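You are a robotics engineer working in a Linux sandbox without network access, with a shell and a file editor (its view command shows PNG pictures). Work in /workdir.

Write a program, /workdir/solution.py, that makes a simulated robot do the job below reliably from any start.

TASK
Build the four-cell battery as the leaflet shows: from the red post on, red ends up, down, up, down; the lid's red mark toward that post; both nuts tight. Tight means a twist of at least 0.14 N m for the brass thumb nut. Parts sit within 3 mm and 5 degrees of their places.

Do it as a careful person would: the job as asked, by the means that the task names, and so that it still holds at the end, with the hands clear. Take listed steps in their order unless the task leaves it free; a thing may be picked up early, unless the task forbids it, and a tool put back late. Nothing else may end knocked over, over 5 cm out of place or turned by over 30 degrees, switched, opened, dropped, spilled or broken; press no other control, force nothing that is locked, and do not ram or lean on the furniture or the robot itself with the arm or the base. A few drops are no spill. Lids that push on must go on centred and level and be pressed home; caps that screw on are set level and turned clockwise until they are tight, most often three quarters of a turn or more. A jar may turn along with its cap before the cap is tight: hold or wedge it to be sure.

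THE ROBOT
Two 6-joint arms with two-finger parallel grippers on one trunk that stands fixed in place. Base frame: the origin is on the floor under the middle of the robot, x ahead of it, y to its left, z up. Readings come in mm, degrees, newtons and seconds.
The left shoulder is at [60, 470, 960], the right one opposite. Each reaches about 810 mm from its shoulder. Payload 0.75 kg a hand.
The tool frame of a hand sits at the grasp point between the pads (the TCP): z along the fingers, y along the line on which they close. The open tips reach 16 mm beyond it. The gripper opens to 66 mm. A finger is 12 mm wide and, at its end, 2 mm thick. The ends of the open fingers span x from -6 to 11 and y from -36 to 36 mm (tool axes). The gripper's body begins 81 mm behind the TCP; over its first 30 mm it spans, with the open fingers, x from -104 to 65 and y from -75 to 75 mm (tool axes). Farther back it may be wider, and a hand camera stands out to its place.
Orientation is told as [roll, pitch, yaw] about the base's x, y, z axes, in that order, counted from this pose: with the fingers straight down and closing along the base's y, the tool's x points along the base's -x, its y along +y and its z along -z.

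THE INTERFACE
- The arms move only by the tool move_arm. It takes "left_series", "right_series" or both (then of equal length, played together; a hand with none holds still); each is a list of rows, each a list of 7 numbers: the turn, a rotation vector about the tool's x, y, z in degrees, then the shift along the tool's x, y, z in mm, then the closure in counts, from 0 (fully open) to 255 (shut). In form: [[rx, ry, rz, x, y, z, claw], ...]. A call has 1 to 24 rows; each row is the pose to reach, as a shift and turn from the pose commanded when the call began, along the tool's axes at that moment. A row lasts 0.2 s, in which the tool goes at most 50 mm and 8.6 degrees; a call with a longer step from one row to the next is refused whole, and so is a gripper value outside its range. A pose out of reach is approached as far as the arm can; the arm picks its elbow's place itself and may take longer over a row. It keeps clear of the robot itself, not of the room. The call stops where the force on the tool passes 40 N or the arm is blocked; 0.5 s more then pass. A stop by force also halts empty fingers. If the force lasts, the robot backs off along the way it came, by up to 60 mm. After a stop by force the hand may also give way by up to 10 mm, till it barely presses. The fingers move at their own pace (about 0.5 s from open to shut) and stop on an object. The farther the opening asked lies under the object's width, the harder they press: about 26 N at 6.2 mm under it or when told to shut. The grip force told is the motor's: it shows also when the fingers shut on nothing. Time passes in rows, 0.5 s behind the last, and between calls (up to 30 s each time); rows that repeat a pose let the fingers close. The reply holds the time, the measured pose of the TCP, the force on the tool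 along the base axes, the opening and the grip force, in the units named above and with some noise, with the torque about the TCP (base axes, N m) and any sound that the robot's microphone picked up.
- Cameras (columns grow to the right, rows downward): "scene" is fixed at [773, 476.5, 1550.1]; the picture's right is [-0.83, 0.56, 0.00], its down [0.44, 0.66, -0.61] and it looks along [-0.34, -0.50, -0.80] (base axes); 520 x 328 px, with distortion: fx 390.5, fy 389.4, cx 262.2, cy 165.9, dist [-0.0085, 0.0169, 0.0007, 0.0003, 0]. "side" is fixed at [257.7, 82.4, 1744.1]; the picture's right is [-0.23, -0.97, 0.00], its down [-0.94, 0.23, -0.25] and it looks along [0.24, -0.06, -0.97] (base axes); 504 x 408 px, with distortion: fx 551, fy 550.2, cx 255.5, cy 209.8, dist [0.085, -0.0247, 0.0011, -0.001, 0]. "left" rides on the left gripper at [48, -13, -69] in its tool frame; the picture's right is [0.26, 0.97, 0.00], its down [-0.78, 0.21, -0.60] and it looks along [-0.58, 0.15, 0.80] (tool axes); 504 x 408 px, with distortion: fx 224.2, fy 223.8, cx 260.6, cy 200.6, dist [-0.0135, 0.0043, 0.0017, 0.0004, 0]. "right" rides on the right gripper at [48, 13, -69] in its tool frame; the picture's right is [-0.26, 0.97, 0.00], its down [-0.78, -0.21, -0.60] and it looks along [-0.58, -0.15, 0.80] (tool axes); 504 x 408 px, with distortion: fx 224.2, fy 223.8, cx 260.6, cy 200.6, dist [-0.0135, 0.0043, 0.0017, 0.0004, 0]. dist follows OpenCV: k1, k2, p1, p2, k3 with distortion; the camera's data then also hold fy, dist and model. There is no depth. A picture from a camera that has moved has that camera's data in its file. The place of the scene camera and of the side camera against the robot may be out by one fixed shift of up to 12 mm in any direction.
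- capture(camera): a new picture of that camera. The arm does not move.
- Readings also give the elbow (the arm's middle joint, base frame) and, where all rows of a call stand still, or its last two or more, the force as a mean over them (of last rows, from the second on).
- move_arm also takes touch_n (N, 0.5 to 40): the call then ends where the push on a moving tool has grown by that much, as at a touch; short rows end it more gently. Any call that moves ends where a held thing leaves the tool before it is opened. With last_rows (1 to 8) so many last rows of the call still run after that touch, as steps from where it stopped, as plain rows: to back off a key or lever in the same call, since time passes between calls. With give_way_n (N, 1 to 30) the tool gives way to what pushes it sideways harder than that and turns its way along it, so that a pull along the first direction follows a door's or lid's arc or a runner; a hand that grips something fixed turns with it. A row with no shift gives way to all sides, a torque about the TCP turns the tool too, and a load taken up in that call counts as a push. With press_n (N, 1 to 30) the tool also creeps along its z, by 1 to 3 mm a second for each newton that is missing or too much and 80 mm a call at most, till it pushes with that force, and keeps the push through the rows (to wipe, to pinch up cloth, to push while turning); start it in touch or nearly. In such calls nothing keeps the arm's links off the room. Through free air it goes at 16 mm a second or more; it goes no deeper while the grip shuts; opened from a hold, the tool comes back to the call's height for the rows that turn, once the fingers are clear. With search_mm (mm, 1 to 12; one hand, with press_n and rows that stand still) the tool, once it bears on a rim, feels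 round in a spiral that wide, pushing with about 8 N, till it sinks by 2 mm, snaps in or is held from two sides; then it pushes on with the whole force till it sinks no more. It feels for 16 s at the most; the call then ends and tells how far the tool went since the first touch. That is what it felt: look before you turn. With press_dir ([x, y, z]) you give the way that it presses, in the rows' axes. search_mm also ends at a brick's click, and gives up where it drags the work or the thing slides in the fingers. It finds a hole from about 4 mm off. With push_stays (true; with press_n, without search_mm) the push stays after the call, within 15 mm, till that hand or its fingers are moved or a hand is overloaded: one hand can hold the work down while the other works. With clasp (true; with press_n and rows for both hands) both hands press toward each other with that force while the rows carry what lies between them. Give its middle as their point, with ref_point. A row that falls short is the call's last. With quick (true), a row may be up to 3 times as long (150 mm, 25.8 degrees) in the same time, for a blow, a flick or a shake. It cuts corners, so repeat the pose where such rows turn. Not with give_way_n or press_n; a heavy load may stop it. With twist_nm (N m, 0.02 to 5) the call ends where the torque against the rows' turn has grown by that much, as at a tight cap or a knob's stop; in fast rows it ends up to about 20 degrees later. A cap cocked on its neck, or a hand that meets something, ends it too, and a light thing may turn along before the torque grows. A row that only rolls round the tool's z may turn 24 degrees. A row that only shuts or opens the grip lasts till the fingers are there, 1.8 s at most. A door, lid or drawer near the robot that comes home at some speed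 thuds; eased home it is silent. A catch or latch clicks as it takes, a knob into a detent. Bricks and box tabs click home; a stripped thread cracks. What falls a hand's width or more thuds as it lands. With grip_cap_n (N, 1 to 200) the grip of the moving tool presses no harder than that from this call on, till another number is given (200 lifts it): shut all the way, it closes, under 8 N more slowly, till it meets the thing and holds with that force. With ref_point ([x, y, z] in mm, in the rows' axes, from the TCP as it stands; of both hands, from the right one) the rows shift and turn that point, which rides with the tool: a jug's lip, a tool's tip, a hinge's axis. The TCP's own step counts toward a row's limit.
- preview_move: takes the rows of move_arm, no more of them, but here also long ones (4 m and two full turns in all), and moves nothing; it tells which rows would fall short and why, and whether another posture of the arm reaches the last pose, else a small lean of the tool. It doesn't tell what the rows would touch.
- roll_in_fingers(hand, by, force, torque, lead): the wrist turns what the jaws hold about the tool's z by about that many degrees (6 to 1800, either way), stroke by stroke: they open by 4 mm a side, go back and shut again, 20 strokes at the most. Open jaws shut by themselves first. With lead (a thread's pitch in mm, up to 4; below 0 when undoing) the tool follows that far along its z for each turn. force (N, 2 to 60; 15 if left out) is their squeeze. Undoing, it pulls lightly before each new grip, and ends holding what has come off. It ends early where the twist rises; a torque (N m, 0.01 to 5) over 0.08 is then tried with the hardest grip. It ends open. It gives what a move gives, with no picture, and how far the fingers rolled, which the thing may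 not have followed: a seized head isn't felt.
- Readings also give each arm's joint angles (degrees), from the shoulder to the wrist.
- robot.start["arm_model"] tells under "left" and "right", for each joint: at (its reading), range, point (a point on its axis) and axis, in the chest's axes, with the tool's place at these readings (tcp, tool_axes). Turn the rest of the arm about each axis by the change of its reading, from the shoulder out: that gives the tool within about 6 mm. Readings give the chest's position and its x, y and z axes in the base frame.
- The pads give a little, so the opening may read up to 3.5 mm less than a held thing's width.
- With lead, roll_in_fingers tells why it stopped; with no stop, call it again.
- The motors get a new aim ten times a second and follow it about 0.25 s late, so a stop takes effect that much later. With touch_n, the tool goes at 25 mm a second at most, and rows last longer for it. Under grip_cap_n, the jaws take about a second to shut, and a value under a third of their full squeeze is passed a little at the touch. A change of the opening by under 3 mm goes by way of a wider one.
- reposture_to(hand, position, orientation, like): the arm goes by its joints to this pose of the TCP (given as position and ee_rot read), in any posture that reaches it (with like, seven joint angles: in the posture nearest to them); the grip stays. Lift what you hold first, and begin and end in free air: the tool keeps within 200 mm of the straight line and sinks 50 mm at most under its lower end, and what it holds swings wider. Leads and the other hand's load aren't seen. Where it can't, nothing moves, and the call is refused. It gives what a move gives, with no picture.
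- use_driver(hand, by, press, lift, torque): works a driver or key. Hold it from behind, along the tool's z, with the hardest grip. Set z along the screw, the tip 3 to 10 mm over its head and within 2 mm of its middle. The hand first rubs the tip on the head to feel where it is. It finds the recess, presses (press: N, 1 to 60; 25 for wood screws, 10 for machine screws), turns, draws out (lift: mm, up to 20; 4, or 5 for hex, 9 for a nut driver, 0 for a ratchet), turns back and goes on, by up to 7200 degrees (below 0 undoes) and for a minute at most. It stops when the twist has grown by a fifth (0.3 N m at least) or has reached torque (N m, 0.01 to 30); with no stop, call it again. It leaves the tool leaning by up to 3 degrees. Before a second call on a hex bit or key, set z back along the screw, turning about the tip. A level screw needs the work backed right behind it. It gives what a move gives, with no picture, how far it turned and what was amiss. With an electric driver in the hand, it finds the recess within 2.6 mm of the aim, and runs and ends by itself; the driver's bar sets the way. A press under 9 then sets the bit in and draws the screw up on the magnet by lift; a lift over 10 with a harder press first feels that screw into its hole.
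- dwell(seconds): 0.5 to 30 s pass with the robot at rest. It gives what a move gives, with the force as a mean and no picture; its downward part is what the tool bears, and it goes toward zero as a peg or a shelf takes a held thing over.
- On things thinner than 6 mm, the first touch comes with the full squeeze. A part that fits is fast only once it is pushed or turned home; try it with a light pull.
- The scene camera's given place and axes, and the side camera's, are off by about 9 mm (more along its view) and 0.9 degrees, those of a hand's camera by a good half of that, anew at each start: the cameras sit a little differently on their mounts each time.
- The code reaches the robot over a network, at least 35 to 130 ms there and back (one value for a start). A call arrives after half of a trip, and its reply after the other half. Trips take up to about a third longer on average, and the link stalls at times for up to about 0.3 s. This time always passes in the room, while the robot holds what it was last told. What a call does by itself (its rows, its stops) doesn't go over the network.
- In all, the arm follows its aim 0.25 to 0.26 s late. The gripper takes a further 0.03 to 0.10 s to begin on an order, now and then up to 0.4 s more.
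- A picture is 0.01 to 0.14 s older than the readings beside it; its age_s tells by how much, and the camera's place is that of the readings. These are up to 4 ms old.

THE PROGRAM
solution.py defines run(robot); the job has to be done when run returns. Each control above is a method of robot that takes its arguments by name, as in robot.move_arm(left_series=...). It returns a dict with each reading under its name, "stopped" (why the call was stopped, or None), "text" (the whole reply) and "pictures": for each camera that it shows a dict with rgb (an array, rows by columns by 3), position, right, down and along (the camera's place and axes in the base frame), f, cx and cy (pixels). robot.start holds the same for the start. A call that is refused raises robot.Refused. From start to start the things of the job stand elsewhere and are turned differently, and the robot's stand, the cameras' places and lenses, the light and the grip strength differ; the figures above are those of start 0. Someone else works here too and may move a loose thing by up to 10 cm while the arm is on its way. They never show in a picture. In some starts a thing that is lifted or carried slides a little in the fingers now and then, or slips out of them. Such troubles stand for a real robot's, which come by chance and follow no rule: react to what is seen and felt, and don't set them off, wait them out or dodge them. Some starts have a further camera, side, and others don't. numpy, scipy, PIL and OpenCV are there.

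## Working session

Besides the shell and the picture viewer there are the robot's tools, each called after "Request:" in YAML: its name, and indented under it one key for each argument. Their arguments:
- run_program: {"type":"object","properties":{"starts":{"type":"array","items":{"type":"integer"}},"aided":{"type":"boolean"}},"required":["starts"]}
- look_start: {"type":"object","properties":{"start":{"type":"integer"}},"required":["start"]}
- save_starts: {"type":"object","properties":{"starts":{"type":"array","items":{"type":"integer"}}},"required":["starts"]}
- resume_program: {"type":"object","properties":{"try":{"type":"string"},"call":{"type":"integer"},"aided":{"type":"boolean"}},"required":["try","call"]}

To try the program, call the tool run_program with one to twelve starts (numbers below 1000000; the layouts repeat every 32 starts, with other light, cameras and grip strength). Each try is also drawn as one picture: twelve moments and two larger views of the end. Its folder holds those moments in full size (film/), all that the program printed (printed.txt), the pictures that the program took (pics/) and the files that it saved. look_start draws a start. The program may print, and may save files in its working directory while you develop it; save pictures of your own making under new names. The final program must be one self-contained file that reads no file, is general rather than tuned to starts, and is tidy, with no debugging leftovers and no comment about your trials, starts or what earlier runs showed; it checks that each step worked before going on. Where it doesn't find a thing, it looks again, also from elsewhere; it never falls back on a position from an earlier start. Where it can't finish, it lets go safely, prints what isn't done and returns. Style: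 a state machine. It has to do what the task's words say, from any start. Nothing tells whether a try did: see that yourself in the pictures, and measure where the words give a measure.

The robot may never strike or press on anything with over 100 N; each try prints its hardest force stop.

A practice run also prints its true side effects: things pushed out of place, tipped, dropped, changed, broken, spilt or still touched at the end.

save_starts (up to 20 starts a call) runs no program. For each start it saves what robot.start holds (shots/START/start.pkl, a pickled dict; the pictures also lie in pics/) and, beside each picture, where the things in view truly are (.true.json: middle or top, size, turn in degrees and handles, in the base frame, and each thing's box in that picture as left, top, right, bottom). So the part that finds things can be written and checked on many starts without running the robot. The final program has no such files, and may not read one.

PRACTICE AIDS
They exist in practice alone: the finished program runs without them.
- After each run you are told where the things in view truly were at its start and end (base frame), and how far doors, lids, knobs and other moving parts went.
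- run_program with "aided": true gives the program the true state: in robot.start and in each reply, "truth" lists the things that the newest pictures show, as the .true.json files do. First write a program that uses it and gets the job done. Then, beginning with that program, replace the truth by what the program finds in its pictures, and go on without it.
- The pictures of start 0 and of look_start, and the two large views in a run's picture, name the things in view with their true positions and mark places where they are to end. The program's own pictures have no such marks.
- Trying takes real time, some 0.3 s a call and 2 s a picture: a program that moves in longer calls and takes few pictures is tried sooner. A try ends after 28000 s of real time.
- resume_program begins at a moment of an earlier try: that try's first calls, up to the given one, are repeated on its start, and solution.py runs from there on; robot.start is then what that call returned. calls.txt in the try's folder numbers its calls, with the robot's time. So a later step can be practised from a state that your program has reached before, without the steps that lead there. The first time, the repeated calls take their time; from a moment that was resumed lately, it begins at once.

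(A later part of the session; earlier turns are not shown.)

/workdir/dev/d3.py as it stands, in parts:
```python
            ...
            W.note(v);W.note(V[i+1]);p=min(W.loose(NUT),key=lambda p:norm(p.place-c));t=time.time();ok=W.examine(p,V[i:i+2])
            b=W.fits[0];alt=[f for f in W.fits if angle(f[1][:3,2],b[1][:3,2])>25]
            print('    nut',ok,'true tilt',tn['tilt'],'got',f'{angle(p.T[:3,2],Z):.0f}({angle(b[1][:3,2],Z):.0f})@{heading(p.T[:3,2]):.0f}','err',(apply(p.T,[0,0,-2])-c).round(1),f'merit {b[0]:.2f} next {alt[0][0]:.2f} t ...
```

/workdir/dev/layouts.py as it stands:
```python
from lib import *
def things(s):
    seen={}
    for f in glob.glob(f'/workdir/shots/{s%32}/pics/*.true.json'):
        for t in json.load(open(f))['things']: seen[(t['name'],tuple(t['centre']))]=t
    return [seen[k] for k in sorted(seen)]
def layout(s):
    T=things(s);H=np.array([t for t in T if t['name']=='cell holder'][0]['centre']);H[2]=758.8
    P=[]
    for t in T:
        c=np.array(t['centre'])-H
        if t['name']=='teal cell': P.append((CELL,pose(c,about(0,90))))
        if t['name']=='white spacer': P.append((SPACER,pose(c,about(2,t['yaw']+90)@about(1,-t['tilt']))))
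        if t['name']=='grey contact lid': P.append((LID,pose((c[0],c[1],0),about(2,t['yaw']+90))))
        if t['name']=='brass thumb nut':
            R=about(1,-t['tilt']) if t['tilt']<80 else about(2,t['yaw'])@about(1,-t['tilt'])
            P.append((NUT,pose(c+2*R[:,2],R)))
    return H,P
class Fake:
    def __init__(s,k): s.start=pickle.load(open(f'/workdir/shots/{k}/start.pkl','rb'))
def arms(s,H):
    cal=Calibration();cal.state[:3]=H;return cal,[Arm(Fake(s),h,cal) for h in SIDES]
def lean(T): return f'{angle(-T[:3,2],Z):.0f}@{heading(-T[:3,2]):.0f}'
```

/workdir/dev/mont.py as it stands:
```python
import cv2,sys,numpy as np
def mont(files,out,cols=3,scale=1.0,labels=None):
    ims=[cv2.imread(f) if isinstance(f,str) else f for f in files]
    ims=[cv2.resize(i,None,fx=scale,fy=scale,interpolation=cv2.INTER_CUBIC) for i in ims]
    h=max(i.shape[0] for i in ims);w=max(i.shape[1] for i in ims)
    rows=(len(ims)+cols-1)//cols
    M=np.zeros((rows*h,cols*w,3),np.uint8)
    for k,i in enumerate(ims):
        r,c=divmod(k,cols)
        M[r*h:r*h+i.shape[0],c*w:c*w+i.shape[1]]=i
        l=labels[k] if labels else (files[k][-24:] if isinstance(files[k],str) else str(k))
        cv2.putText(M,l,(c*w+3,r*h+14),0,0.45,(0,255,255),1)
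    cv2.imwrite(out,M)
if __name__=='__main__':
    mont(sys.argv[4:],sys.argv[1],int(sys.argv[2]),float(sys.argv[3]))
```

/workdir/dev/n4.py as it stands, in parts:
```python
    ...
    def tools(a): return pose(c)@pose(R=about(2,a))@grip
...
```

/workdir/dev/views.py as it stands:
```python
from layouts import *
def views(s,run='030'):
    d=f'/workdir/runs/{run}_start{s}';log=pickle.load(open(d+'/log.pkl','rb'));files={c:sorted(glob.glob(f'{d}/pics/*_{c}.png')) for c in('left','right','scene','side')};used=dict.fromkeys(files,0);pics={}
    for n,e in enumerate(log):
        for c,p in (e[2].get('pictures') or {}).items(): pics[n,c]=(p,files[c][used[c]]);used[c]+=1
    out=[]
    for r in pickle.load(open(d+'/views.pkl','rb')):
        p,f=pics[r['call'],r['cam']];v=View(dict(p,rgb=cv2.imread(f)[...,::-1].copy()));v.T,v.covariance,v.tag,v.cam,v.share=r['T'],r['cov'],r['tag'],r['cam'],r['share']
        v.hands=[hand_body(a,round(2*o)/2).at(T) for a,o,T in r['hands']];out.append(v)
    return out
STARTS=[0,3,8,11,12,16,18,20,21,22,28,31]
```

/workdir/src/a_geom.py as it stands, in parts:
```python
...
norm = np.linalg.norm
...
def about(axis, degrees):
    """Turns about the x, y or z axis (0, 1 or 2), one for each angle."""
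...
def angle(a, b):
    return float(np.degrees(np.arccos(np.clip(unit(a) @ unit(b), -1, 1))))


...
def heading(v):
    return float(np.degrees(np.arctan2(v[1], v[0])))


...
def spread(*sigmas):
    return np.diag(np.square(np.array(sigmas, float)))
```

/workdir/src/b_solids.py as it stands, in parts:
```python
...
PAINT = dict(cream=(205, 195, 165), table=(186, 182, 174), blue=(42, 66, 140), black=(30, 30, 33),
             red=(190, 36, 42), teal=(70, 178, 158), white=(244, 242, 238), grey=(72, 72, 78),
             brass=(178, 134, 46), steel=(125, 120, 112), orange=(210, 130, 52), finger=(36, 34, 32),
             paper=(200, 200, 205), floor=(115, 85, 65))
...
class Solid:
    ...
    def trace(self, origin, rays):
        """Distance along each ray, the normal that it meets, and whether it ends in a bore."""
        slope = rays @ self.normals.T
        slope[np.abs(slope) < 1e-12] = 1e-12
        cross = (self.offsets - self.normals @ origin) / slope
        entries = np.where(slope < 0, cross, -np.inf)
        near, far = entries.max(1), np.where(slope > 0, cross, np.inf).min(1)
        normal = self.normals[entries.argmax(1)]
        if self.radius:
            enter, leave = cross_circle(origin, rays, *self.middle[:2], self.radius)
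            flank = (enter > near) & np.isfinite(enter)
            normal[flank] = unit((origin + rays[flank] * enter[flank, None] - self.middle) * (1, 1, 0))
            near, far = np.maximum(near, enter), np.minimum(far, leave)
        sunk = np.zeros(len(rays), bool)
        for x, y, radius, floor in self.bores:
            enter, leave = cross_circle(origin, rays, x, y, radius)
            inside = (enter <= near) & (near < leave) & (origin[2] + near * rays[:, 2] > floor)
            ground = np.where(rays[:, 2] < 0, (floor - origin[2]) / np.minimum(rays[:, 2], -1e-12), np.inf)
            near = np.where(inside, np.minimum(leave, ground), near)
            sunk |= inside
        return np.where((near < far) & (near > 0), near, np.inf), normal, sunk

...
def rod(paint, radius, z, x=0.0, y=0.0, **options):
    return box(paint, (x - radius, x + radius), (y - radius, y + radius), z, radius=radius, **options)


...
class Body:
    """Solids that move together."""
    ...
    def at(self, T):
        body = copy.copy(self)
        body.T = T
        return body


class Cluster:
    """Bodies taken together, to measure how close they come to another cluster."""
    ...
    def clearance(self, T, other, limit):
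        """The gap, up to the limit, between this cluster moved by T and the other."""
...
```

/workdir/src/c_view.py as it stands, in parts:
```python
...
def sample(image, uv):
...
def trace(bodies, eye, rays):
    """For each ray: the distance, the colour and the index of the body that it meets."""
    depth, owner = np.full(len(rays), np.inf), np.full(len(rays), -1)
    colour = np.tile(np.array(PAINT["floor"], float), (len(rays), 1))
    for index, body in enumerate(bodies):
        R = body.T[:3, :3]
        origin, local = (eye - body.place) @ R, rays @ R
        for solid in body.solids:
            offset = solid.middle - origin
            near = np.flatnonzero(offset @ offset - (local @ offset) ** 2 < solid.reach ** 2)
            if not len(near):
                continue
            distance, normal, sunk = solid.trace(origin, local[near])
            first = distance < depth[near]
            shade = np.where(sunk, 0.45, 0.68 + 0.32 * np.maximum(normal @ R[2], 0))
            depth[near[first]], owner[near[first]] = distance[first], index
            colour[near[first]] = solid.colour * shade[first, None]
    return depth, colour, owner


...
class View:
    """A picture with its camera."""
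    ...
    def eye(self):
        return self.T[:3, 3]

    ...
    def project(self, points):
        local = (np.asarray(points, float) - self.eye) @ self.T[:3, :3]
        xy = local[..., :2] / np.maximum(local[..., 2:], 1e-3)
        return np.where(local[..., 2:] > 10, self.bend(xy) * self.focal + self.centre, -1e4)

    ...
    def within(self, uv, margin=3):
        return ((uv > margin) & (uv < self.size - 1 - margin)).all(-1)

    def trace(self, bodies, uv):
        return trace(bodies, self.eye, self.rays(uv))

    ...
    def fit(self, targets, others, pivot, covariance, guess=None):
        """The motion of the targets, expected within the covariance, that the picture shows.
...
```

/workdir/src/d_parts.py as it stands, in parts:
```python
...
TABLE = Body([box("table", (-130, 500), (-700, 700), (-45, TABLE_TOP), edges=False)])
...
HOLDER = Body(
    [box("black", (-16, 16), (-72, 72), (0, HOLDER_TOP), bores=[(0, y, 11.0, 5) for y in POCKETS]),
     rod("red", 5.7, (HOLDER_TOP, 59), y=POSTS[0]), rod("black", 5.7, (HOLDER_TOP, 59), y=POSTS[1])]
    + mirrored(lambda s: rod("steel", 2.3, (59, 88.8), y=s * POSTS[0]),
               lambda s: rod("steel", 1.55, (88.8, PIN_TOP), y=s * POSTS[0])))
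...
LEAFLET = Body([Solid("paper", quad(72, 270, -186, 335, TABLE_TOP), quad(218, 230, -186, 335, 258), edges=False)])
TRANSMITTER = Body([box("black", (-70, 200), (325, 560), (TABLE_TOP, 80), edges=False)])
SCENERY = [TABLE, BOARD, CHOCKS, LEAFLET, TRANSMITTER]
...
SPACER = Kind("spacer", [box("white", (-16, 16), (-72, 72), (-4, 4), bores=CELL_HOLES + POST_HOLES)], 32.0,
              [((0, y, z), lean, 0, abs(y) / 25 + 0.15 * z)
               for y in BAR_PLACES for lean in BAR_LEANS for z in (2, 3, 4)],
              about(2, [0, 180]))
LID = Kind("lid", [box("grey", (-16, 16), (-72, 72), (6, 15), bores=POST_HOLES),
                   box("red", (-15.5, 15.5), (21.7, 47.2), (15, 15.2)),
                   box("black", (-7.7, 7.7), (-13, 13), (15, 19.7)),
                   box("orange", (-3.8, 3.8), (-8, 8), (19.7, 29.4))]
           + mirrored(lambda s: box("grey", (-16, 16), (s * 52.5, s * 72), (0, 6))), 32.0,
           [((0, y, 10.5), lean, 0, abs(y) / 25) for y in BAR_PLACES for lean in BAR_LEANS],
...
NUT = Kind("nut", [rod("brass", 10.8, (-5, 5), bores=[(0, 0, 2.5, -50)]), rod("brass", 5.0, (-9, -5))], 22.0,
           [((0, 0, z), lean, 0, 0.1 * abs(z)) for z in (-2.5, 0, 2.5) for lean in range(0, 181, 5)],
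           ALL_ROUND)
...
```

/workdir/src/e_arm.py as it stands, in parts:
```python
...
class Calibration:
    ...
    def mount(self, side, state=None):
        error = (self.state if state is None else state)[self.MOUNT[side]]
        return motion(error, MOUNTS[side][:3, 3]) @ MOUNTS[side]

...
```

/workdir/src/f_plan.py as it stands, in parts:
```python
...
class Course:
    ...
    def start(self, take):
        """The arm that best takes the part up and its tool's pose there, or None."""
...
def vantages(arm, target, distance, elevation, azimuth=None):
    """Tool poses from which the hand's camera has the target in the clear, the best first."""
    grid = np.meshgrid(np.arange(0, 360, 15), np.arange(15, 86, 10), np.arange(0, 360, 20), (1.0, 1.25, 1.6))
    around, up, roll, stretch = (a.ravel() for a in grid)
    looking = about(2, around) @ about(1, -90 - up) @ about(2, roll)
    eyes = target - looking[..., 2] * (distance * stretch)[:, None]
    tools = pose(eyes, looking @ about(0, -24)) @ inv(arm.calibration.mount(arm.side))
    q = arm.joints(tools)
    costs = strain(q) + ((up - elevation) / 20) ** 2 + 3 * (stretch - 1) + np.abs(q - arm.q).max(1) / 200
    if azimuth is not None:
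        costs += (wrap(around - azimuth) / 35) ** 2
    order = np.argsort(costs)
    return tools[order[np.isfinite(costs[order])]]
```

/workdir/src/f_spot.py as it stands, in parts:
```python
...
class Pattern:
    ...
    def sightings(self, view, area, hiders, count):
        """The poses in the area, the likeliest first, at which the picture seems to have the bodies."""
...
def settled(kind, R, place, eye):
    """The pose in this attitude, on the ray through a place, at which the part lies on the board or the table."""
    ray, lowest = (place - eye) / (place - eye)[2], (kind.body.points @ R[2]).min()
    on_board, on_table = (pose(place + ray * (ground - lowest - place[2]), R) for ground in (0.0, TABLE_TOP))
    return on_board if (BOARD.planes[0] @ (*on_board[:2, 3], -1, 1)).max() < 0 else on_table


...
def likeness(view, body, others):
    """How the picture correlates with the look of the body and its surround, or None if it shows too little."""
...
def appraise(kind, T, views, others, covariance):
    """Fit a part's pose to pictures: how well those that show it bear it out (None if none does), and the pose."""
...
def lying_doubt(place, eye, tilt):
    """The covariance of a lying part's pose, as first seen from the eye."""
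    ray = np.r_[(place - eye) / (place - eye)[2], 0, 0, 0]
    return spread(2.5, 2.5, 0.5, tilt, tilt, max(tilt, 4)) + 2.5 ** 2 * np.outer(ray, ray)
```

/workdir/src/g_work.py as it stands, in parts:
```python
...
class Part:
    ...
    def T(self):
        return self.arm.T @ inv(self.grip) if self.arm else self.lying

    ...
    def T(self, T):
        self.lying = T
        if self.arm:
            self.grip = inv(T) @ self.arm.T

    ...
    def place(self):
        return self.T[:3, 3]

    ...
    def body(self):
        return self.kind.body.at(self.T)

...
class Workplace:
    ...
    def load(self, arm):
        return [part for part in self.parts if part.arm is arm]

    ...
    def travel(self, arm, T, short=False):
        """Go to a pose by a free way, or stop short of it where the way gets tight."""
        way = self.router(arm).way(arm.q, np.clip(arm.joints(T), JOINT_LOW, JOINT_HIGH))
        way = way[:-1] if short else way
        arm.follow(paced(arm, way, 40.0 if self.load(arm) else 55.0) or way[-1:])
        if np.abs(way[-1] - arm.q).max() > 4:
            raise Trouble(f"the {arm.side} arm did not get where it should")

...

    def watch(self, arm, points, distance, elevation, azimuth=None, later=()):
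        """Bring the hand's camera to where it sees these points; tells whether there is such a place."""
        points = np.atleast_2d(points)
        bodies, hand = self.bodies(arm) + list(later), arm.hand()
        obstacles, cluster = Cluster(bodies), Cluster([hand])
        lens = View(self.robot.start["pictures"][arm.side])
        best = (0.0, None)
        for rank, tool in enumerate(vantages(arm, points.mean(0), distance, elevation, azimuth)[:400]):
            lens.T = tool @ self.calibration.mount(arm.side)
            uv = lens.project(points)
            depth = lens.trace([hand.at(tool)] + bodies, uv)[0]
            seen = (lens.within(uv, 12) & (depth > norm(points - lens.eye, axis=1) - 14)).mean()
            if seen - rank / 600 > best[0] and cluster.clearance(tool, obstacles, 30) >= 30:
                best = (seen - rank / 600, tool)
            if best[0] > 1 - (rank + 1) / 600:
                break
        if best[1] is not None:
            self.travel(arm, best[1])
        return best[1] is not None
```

View /workdir/pics/a.png

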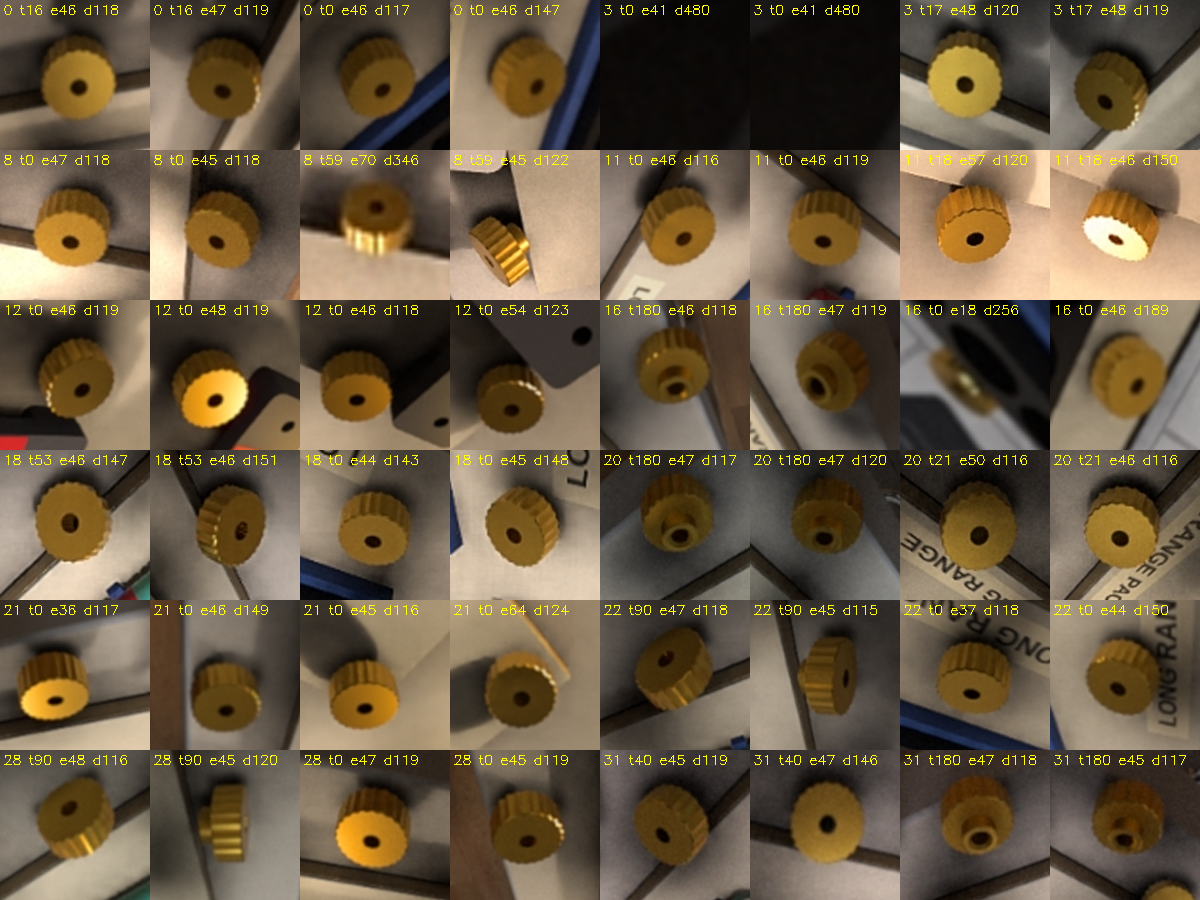

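```bash
cd /workdir; python3 - <<'E'
def sub(f,a,b,n=1):
    s=open(f).read();assert s.count(a)>=1,(f,a);open(f,'w').write(s.replace(a,b) if n==0 else s.replace(a,b,n))
sub('src/b_solids.py','''        sunk = np.zeros(len(rays), bool)
''','''        gloom = np.zeros(len(rays))
''')
sub('src/b_solids.py','''            sunk |= inside
        return np.where((near < far) & (near > 0), near, np.inf), normal, sunk''','''            gloom[inside] = 0.45 if radius > 5 else 0.2
        return np.where((near < far) & (near > 0), near, np.inf), normal, gloom''')
sub('src/b_solids.py','and whether it ends in a bore.','and the light there if it ends in a bore.')
sub('src/c_view.py','distance, normal, sunk =','distance, normal, gloom =')
sub('src/c_view.py','np.where(sunk, 0.45, 0.68','np.where(gloom > 0, gloom, 0.68')
sub('src/f_plan.py','''    """Tool poses from which the hand's camera has the target in the clear, the best first."""''','''    """Costs and tool poses from which the hand's camera has the target in the clear, the best first."""''')
sub('src/f_plan.py','''    order = np.argsort(costs)
    return tools[order[np.isfinite(costs[order])]]''','''    order = np.argsort(costs)[:np.isfinite(costs).sum()]
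    return zip(costs[order], tools[order])''')
s=open('src/g_work.py').read();i=s.index('    def watch(')
open('src/g_work.py','w').write(s[:i]+'''    def watch(self, arm, points, distance, elevation, azimuth=None, later=(), margin=24.0):
        """Bring the hand's camera to where it sees these points; tells whether there is such a place."""
        bodies, hand = self.bodies(arm) + list(later), arm.hand()
        obstacles, cluster, lens = Cluster(bodies), Cluster([hand]), View(self.robot.start["pictures"][arm.side])
        best = (20.0, None)
        for cost, tool in vantages(arm, points.mean(0), distance, elevation, azimuth):
            if cost >= best[0]:
                break
            if cluster.clearance(tool, obstacles, margin) >= margin:
                lens.T = tool @ self.calibration.mount(arm.side)
                uv = lens.project(points)
                depth = lens.trace([hand.at(tool)] + bodies, uv)[0]
                seen = (lens.within(uv, 12) & (depth > norm(points - lens.eye, axis=1) - 8)).mean()
                if seen > 0.3:
                    best = min(best, (cost + 12 * (1 - seen), tool), key=lambda option: option[0])
        if best[1] is not None:
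            self.travel(arm, best[1])
        return best[1] is not None


''')
E
sed -i 's/b=W.fits\[0\];alt/b=W.fits[0] if W.fits else (0,np.eye(4));W.fits.append((0,pose(R=about(0,77))));alt/' dev/d3.py
(python3 dev/d3.py 0 3 8 11 12 16 > /tmp/o1 2>&1 &  python3 dev/d3.py 18 20 21 22 28 31 > /tmp/o2 2>&1; wait); cat /tmp/o1 /tmp/o2 | cut -c1-200
```

```text
0 c3 c0 c1 c2 s3 l8 n0 n1 || c0 c0 c0 c1 s3 l8 n1 n0 17s
    nut True true tilt 16 got 13(13)@-177 err [-0.4  0.9  0.9] merit 1.00 next 0.86 tilt 165 2.8s
    nut True true tilt 0 got 151(151)@-12 err [-3.2  2.   5. ] merit 1.23 next 1.21 tilt 1 2.3s
3 c3 c2 c1 c2 s4 l3 n3 n6 || c1 c1 c0 c2 l2 s4 n2 n1 14s
    nut False true tilt 0 got 0(0)@23 err [-0.9  0.7 -0.2] merit 0.00 next 0.00 tilt 77 0.5s
    nut True true tilt 17 got 11(11)@-166 err [-1.1 -3.6  2.7] merit 0.97 next 0.83 tilt 168 3.0s
8 c1 c1 s4 c2 c1 l4 n12 MISS nut [ -95. -257.    2.] || c0 c1 c1 s4 c2 l1 MISS nut [-97. 223.   0.] MISS nut [ -95. -257.    2.] 15s
    nut True true tilt 0 got 0(1)@24 err [ 1.6 -1.1 -0.2] merit 1.09 next 0.97 tilt 179 2.9s
    nut False true tilt 59 got 0(0)@24 err [ -2.4 478.9  -3.2] merit 0.00 next 0.00 tilt 77 0.2s
11 c1 c1 c0 l0 c1 s5 n0 MISS nut [  73. -247.    1.] || c1 c1 c1 c1 l0 s5 n0 MISS nut [  73. -247.    1.] 14s
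    nut True true tilt 0 got 0(2)@-176 err [-0.4 -0.9 -0.2] merit 1.14 next 1.04 tilt 177 3.1s
    nut True true tilt 18 got 18(18)@8 err [-1.1 -1.  -0.5] merit 0.83 next 0.80 tilt 155 2.2s
12 c2 c1 c1 c1 l2 s8 n2 n1 || c1 c1 l2 c0 c1 s8 n2 n2 17s
    nut True true tilt 0 got 4(4)@15 err [-5.1 -4.1  1.7] merit 0.78 next 0.58 tilt 96 2.3s
    nut True true tilt 0 got 5(5)@-53 err [-7.5 -0.5  2.4] merit 0.98 next 0.84 tilt 174 1.6s
16 c1 c1 c0 c1 s3 l3 n8 FALSE nut [-121.   -2.    0.] 1.21 n1 || c1 l1 c0 c1 s2 c1 n5 n0 10s
    nut True true tilt 180 got 180(178)@136 err [ 0.4 -1.1 -0.2] merit 1.16 next 1.12 tilt 3 1.7s
    nut True true tilt 0 got 152(152)@-2 err [-2.9  0.9  3.8] merit 1.29 next 1.16 tilt 1 1.7s
18 c6 c6 c6 c5 n5 n7 MISS lid [  84. -306.    0.] MISS spacer [ -75. -186.    4.] || c0 c1 c1 c0 n5 n7 MISS lid [  84. -306.    0.] MISS spacer [ -75. -186.    4.] 20s
    nut True true tilt 53 got 53(53)@179 err [-0.1 -0.  -0.4] merit 1.06 next 0.98 tilt 149 2.2s
    nut True true tilt 0 got 0(1)@-49 err [-0.1 -0.7 -0.2] merit 1.16 next 1.05 tilt 147 2.2s
20 c3 c0 c0 c1 l3 s7 n6 n2 || c3 c0 c0 l1 s1 c1 n1 MISS nut [-118.  123.   -4.] 15s
    nut True true tilt 180 got 180(179)@75 err [-1.4  1.  -0.2] merit 1.16 next 1.13 tilt 3 2.9s
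    nut True true tilt 21 got 15(15)@177 err [-1.6  0.4  0.9] merit 0.94 next 0.78 tilt 159 3.6s
21 c0 c0 c0 c0 s1 n1 n3 MISS lid [ -89. -257.    0.] || c0 c0 c0 c0 s1 n1 n3 MISS lid [ -89. -257.    0.] 14s
    nut True true tilt 0 got 0(1)@60 err [ 0.3 -7.4 -0.2] merit 1.06 next 0.97 tilt 176 2.7s
    nut True true tilt 0 got 5(5)@-77 err [-3.2 -1.1  2. ] merit 1.09 next 0.97 tilt 61 2.2s
22 c1 c1 c1 c1 s3 l2 n1 MISS nut [-99. 147.   1.] || c0 c0 c0 l1 c1 s3 n1 MISS nut [-99. 147.   1.] 14s
    nut True true tilt 90 got 90(89)@-174 err [-0.4  1.5  0.6] merit 1.13 next 0.99 tilt 90 2.7s
    nut True true tilt 0 got 0(2)@42 err [ 0.6 -1.2 -0.2] merit 1.12 next 1.01 tilt 177 3.0s
28 c2 c1 c0 s3 l3 c2 MISS nut [-113. -215.    0.] MISS nut [-97. 134.   1.] || c1 l1 c0 c1 s3 c2 MISS nut [-113. -215.    0.] MISS nut [-97. 134.   1.] 16s
Traceback (most recent call last):
  File "/workdir/dev/d3.py", line 20, in <module>
    W.note(v);W.note(V[i+1]);p=min(W.loose(NUT),key=lambda p:norm(p.place-c));t=time.time();ok=W.examine(p,V[i:i+2])
                               ~~~^^^^^^^^^^^^^^^^^^^^^^^^^^^^^^^^^^^^^^^^^^^
ValueError: min() iterable argument is empty
```

```bash
cd /workdir; cat > dev/d5.py <<'E'
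from views import *
ims=[];L=[]
for s,kind,y in [(8,NUT,223),(8,NUT,-257),(11,NUT,-247),(18,LID,-306),(18,SPACER,-186),(20,NUT,123),(21,LID,-257),(22,NUT,149),(28,NUT,-215),(28,NUT,132)]:
    V=views(s);H,P=layout(s);T=min([T for k,T in P if k is kind],key=lambda T:abs(T[1,3]-y));c=T[:3,3]
    for i in ((0,2) if y>0 else (3,5)):
        v=V[i];uv=v.project(c);w=(40 if kind is NUT else 110)*v.focal[0]/norm(c-v.eye);M=np.array([[2*w/200,0,uv[0]-w],[0,2*w/200,uv[1]-w]])
        m=appraise(kind,T,[v],SCENERY+[HOLDER],lying_doubt(c,v.eye,6))[0]
        S=PATTERNS[kind].sightings(v,PARTS_AREA,[HOLDER,LEAFLET,TRANSMITTER]+v.hands,20);r=[k for k,A in enumerate(S) if norm((A[:3,3]-c)[:2])<14]
        ims.append(cv2.warpAffine(v.rgb.astype(np.uint8)[...,::-1],M,(200,200),flags=cv2.INTER_CUBIC|cv2.WARP_INVERSE_MAP));L.append(f"{s} d{norm(c-v.eye):.0f} m{m and round(m,2)} r{r[:1]}")
mont(ims,'pics/a.png',6,1,L)
E
python3 dev/d5.py
```

```text
(no output)
```

View /workdir/pics/a.png

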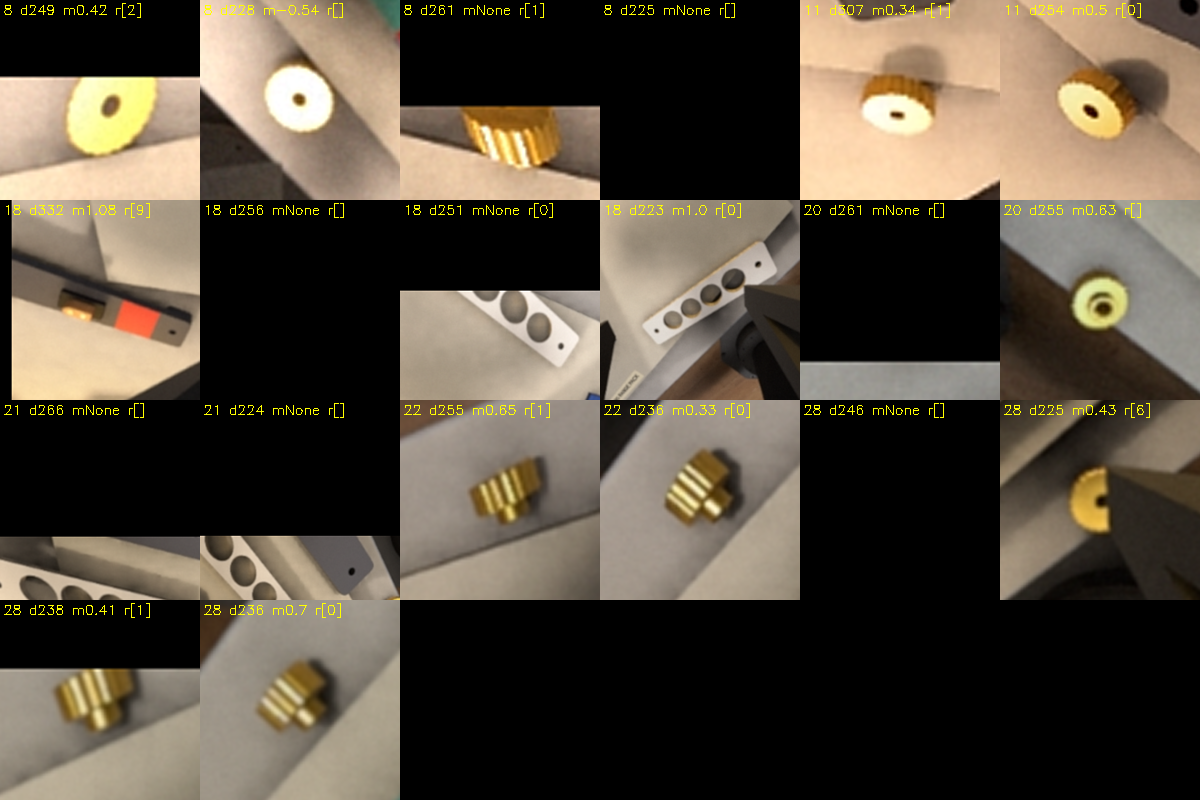

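```bash
cd /workdir; cat > dev/d6.py <<'E'
from views import *
PAINT['gleam']=(255,245,175)
GL=Body(NUT.body.solids+[rod('gleam',10.4,(-5.05,5.05),bores=[(0,0,2.5,-50)],edges=False)])
def eta(v,body,c,O):
    uv=v.project(c);px=v.focal[0]/norm(c-v.eye);g=np.dstack(np.meshgrid(*[np.arange(int(a-17*px),a+17*px) for a in uv])).reshape(-1,2);g=g[(norm(g-uv,axis=1)<17*px)&v.within(g)]
    d,col,o=v.trace([body]+O,g);lab=np.unique(np.round(col[:,0]/14)+100*o,return_inverse=True)[1]
    t=sample(v.tints,g);m=np.array([np.bincount(lab,t[:,k]) for k in range(3)]).T/np.bincount(lab)[:,None]
    return 1-((t-m[lab])**2).sum()/((t-t.mean(0))**2).sum()
for s in map(int,sys.argv[1:]):
    V=views(s);H,P=layout(s);O=SCENERY+[HOLDER]+[k.body.at(T) for k,T in P if k is not NUT]
    for i,v in enumerate(V):
        if v.tag=='nut':
            k=sum(x.tag=='nut' for x in V[:i]);tn=[x for x in pickle.load(open(f'runs/030_start{s}/log.pkl','rb'))[0][2]['truth'] if 'brass' in x['name']][k];c=np.array(tn['centre'])-H
            vs=[x for x in V[i:i+2] if norm(x.eye-c)<200]
            if not vs: continue
            cs=[]
            for x in vs:
                S=PATTERNS[NUT].sightings(x,((c[0]-14,c[0]+14),(c[1]-14,c[1]+14)),[TABLE],1);cs.append(S[0][:3,3] if S else c)
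            out=[]
            for tilt,az,sg in [(0,0,1),(180,0,1)]+[(t,a,9) for t in(22,50,90,155) for a in range(0,360,45)]:
                R=about(2,az)@about(1,tilt);cov=spread(3,3,3,sg,sg,sg+3);sc=[]
                for x,cx in zip(vs,cs):
                    T=settled(NUT,R,cx,x.eye);cov[:3]=0;cov[:,:3]=0;cov[:3,:3]=np.eye(3)*9
                    f,b=max(((x.fit([b.at(T)],O+x.hands,T[:3,3],cov),b) for b in(NUT.body,GL)),key=lambda p:p[0].share);T=f.move@T;R=T[:3,:3];cov=f.covariance+spread(0,0,0,.5,.5,.5)
                    sc.append((f.share,likeness(x,b.at(T),O) or 0,eta(x,NUT.body.at(T),cx,O+x.hands)))
                out.append((angle(R[:,2],Z),heading(R[:,2]),sg,*np.mean(sc,0),R[:,2]))
            pickle.dump((s,tn['tilt'],out),open(f'/tmp/att_{s}_{k}.pkl','wb'))
E
rm -f /tmp/att_*; (python3 dev/d6.py 0 3 8 11 12 16 > /tmp/o1 2>&1 &  python3 dev/d6.py 18 20 21 22 28 31 > /tmp/o2 2>&1; wait); cat /tmp/o1 /tmp/o2 | tail -5
cat > dev/d7.py <<'E'
from lib import *
for f in sorted(glob.glob('/tmp/att_*')):
    s,tilt,out=pickle.load(open(f,'rb'));print(f'{s:2d} t{tilt:3.0f}',end='')
    for nm,fn in(('sh',lambda o:o[3]),('li',lambda o:o[4]),('eta',lambda o:o[5]),('mix',lambda o:o[3]/2+o[4]/2+o[5])):
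        g=max([o for o in out if abs(o[0]-tilt)<9],key=fn,default=None)
        if g is None: print(' none');break
        b=max([o for o in out if angle(o[6],g[6])>22],key=fn);print(f' | {nm} {fn(g)-fn(b):+.2f} ({b[0]:3.0f})',end='')
    print(f'  g {g[0]:.0f} sh {g[3]:.2f} li {g[4]:.2f} eta {g[5]:.2f}' if g else '')
E
python3 dev/d7.py
```

```text
 0 t 16 | sh +0.19 ( 90) | li +0.06 (162) | eta +0.08 (160) | mix +0.22 (159)  g 14 sh 0.65 li 0.65 eta 0.76
 0 t  0 | sh -0.04 (152) | li +0.01 (175) | eta +0.03 (180) | mix +0.02 (152)  g 0 sh 0.70 li 0.86 eta 0.74
11 t  0 | sh +0.21 (180) | li +0.02 (180) | eta +0.07 (180) | mix +0.12 (180)  g 2 sh 0.62 li 0.76 eta 0.76
11 t 18 | sh -0.04 ( 87) | li +0.13 (180) | eta +0.09 (180) | mix +0.20 (180)  g 20 sh 0.46 li 0.79 eta 0.71
12 t  0 | sh +0.30 (168) | li +0.05 (153) | eta +0.07 (180) | mix +0.26 (180)  g 5 sh 0.72 li 0.54 eta 0.59
12 t  0 | sh +0.18 (175) | li +0.01 (176) | eta +0.02 (176) | mix +0.11 (176)  g 4 sh 0.71 li 0.64 eta 0.70
16 t180 | sh +0.05 ( 10) | li +0.04 ( 14) | eta +0.04 ( 14) | mix +0.15 ( 14)  g 180 sh 0.68 li 0.84 eta 0.75
16 t  0 | sh -0.23 (153) | li -0.38 (153) | eta -0.01 (153) | mix -0.32 (153)  g 0 sh 0.65 li 0.50 eta 0.74
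18 t 53 | sh +0.22 ( 27) | li -0.05 (145) | eta -0.00 ( 24) | mix +0.09 (145)  g 53 sh 0.73 li 0.57 eta 0.73
18 t  0 | sh +0.19 ( 91) | li +0.03 (176) | eta +0.03 (153) | mix +0.15 (153)  g 1 sh 0.74 li 0.80 eta 0.69
20 t180 | sh +0.07 (  8) | li +0.04 (156) | eta +0.04 (  1) | mix +0.11 (  1)  g 180 sh 0.69 li 0.85 eta 0.77
20 t 21 | sh +0.37 ( 33) | li +0.04 (153) | eta +0.13 (161) | mix +0.26 (161)  g 18 sh 0.68 li 0.57 eta 0.79
21 t  0 | sh +0.16 (180) | li -0.01 (173) | eta +0.02 (180) | mix +0.11 (180)  g 1 sh 0.64 li 0.73 eta 0.72
21 t  0 | sh +0.10 ( 95) | li +0.03 (177) | eta +0.05 (180) | mix +0.15 (177)  g 2 sh 0.75 li 0.78 eta 0.75
22 t 90 | sh +0.22 ( 91) | li +0.02 ( 91) | eta +0.07 ( 91) | mix +0.17 ( 91)  g 88 sh 0.70 li 0.76 eta 0.78
22 t  0 | sh +0.18 (174) | li +0.02 (176) | eta +0.04 (180) | mix +0.16 (176)  g 2 sh 0.73 li 0.76 eta 0.61
28 t 90 | sh +0.19 (154) | li +0.01 (165) | eta +0.06 ( 14) | mix +0.16 (165)  g 94 sh 0.61 li 0.59 eta 0.71
28 t  0 | sh +0.18 ( 87) | li +0.02 (177) | eta +0.05 (177) | mix +0.15 (177)  g 2 sh 0.68 li 0.77 eta 0.73
31 t 40 | sh +0.25 (151) | li -0.07 (150) | eta +0.02 (150) | mix +0.12 (151)  g 39 sh 0.79 li 0.55 eta 0.73
31 t180 | sh +0.02 ( 52) | li +0.10 ( 41) | eta +0.03 ( 17) | mix +0.17 ( 16)  g 180 sh 0.61 li 0.84 eta 0.75
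 3 t 17 | sh -0.05 ( 51) | li +0.06 (159) | eta +0.09 (159) | mix +0.15 ( 51)  g 14 sh 0.61 li 0.64 eta 0.78
 8 t  0 | sh +0.28 (178) | li +0.03 (178) | eta +0.05 (178) | mix +0.26 (178)  g 2 sh 0.76 li 0.71 eta 0.77
 8 t 59 | sh -0.05 ( 93) | li +0.06 ( 95) | eta -0.07 ( 95) | mix -0.02 ( 95)  g 59 sh 0.50 li 0.66 eta 0.48
```

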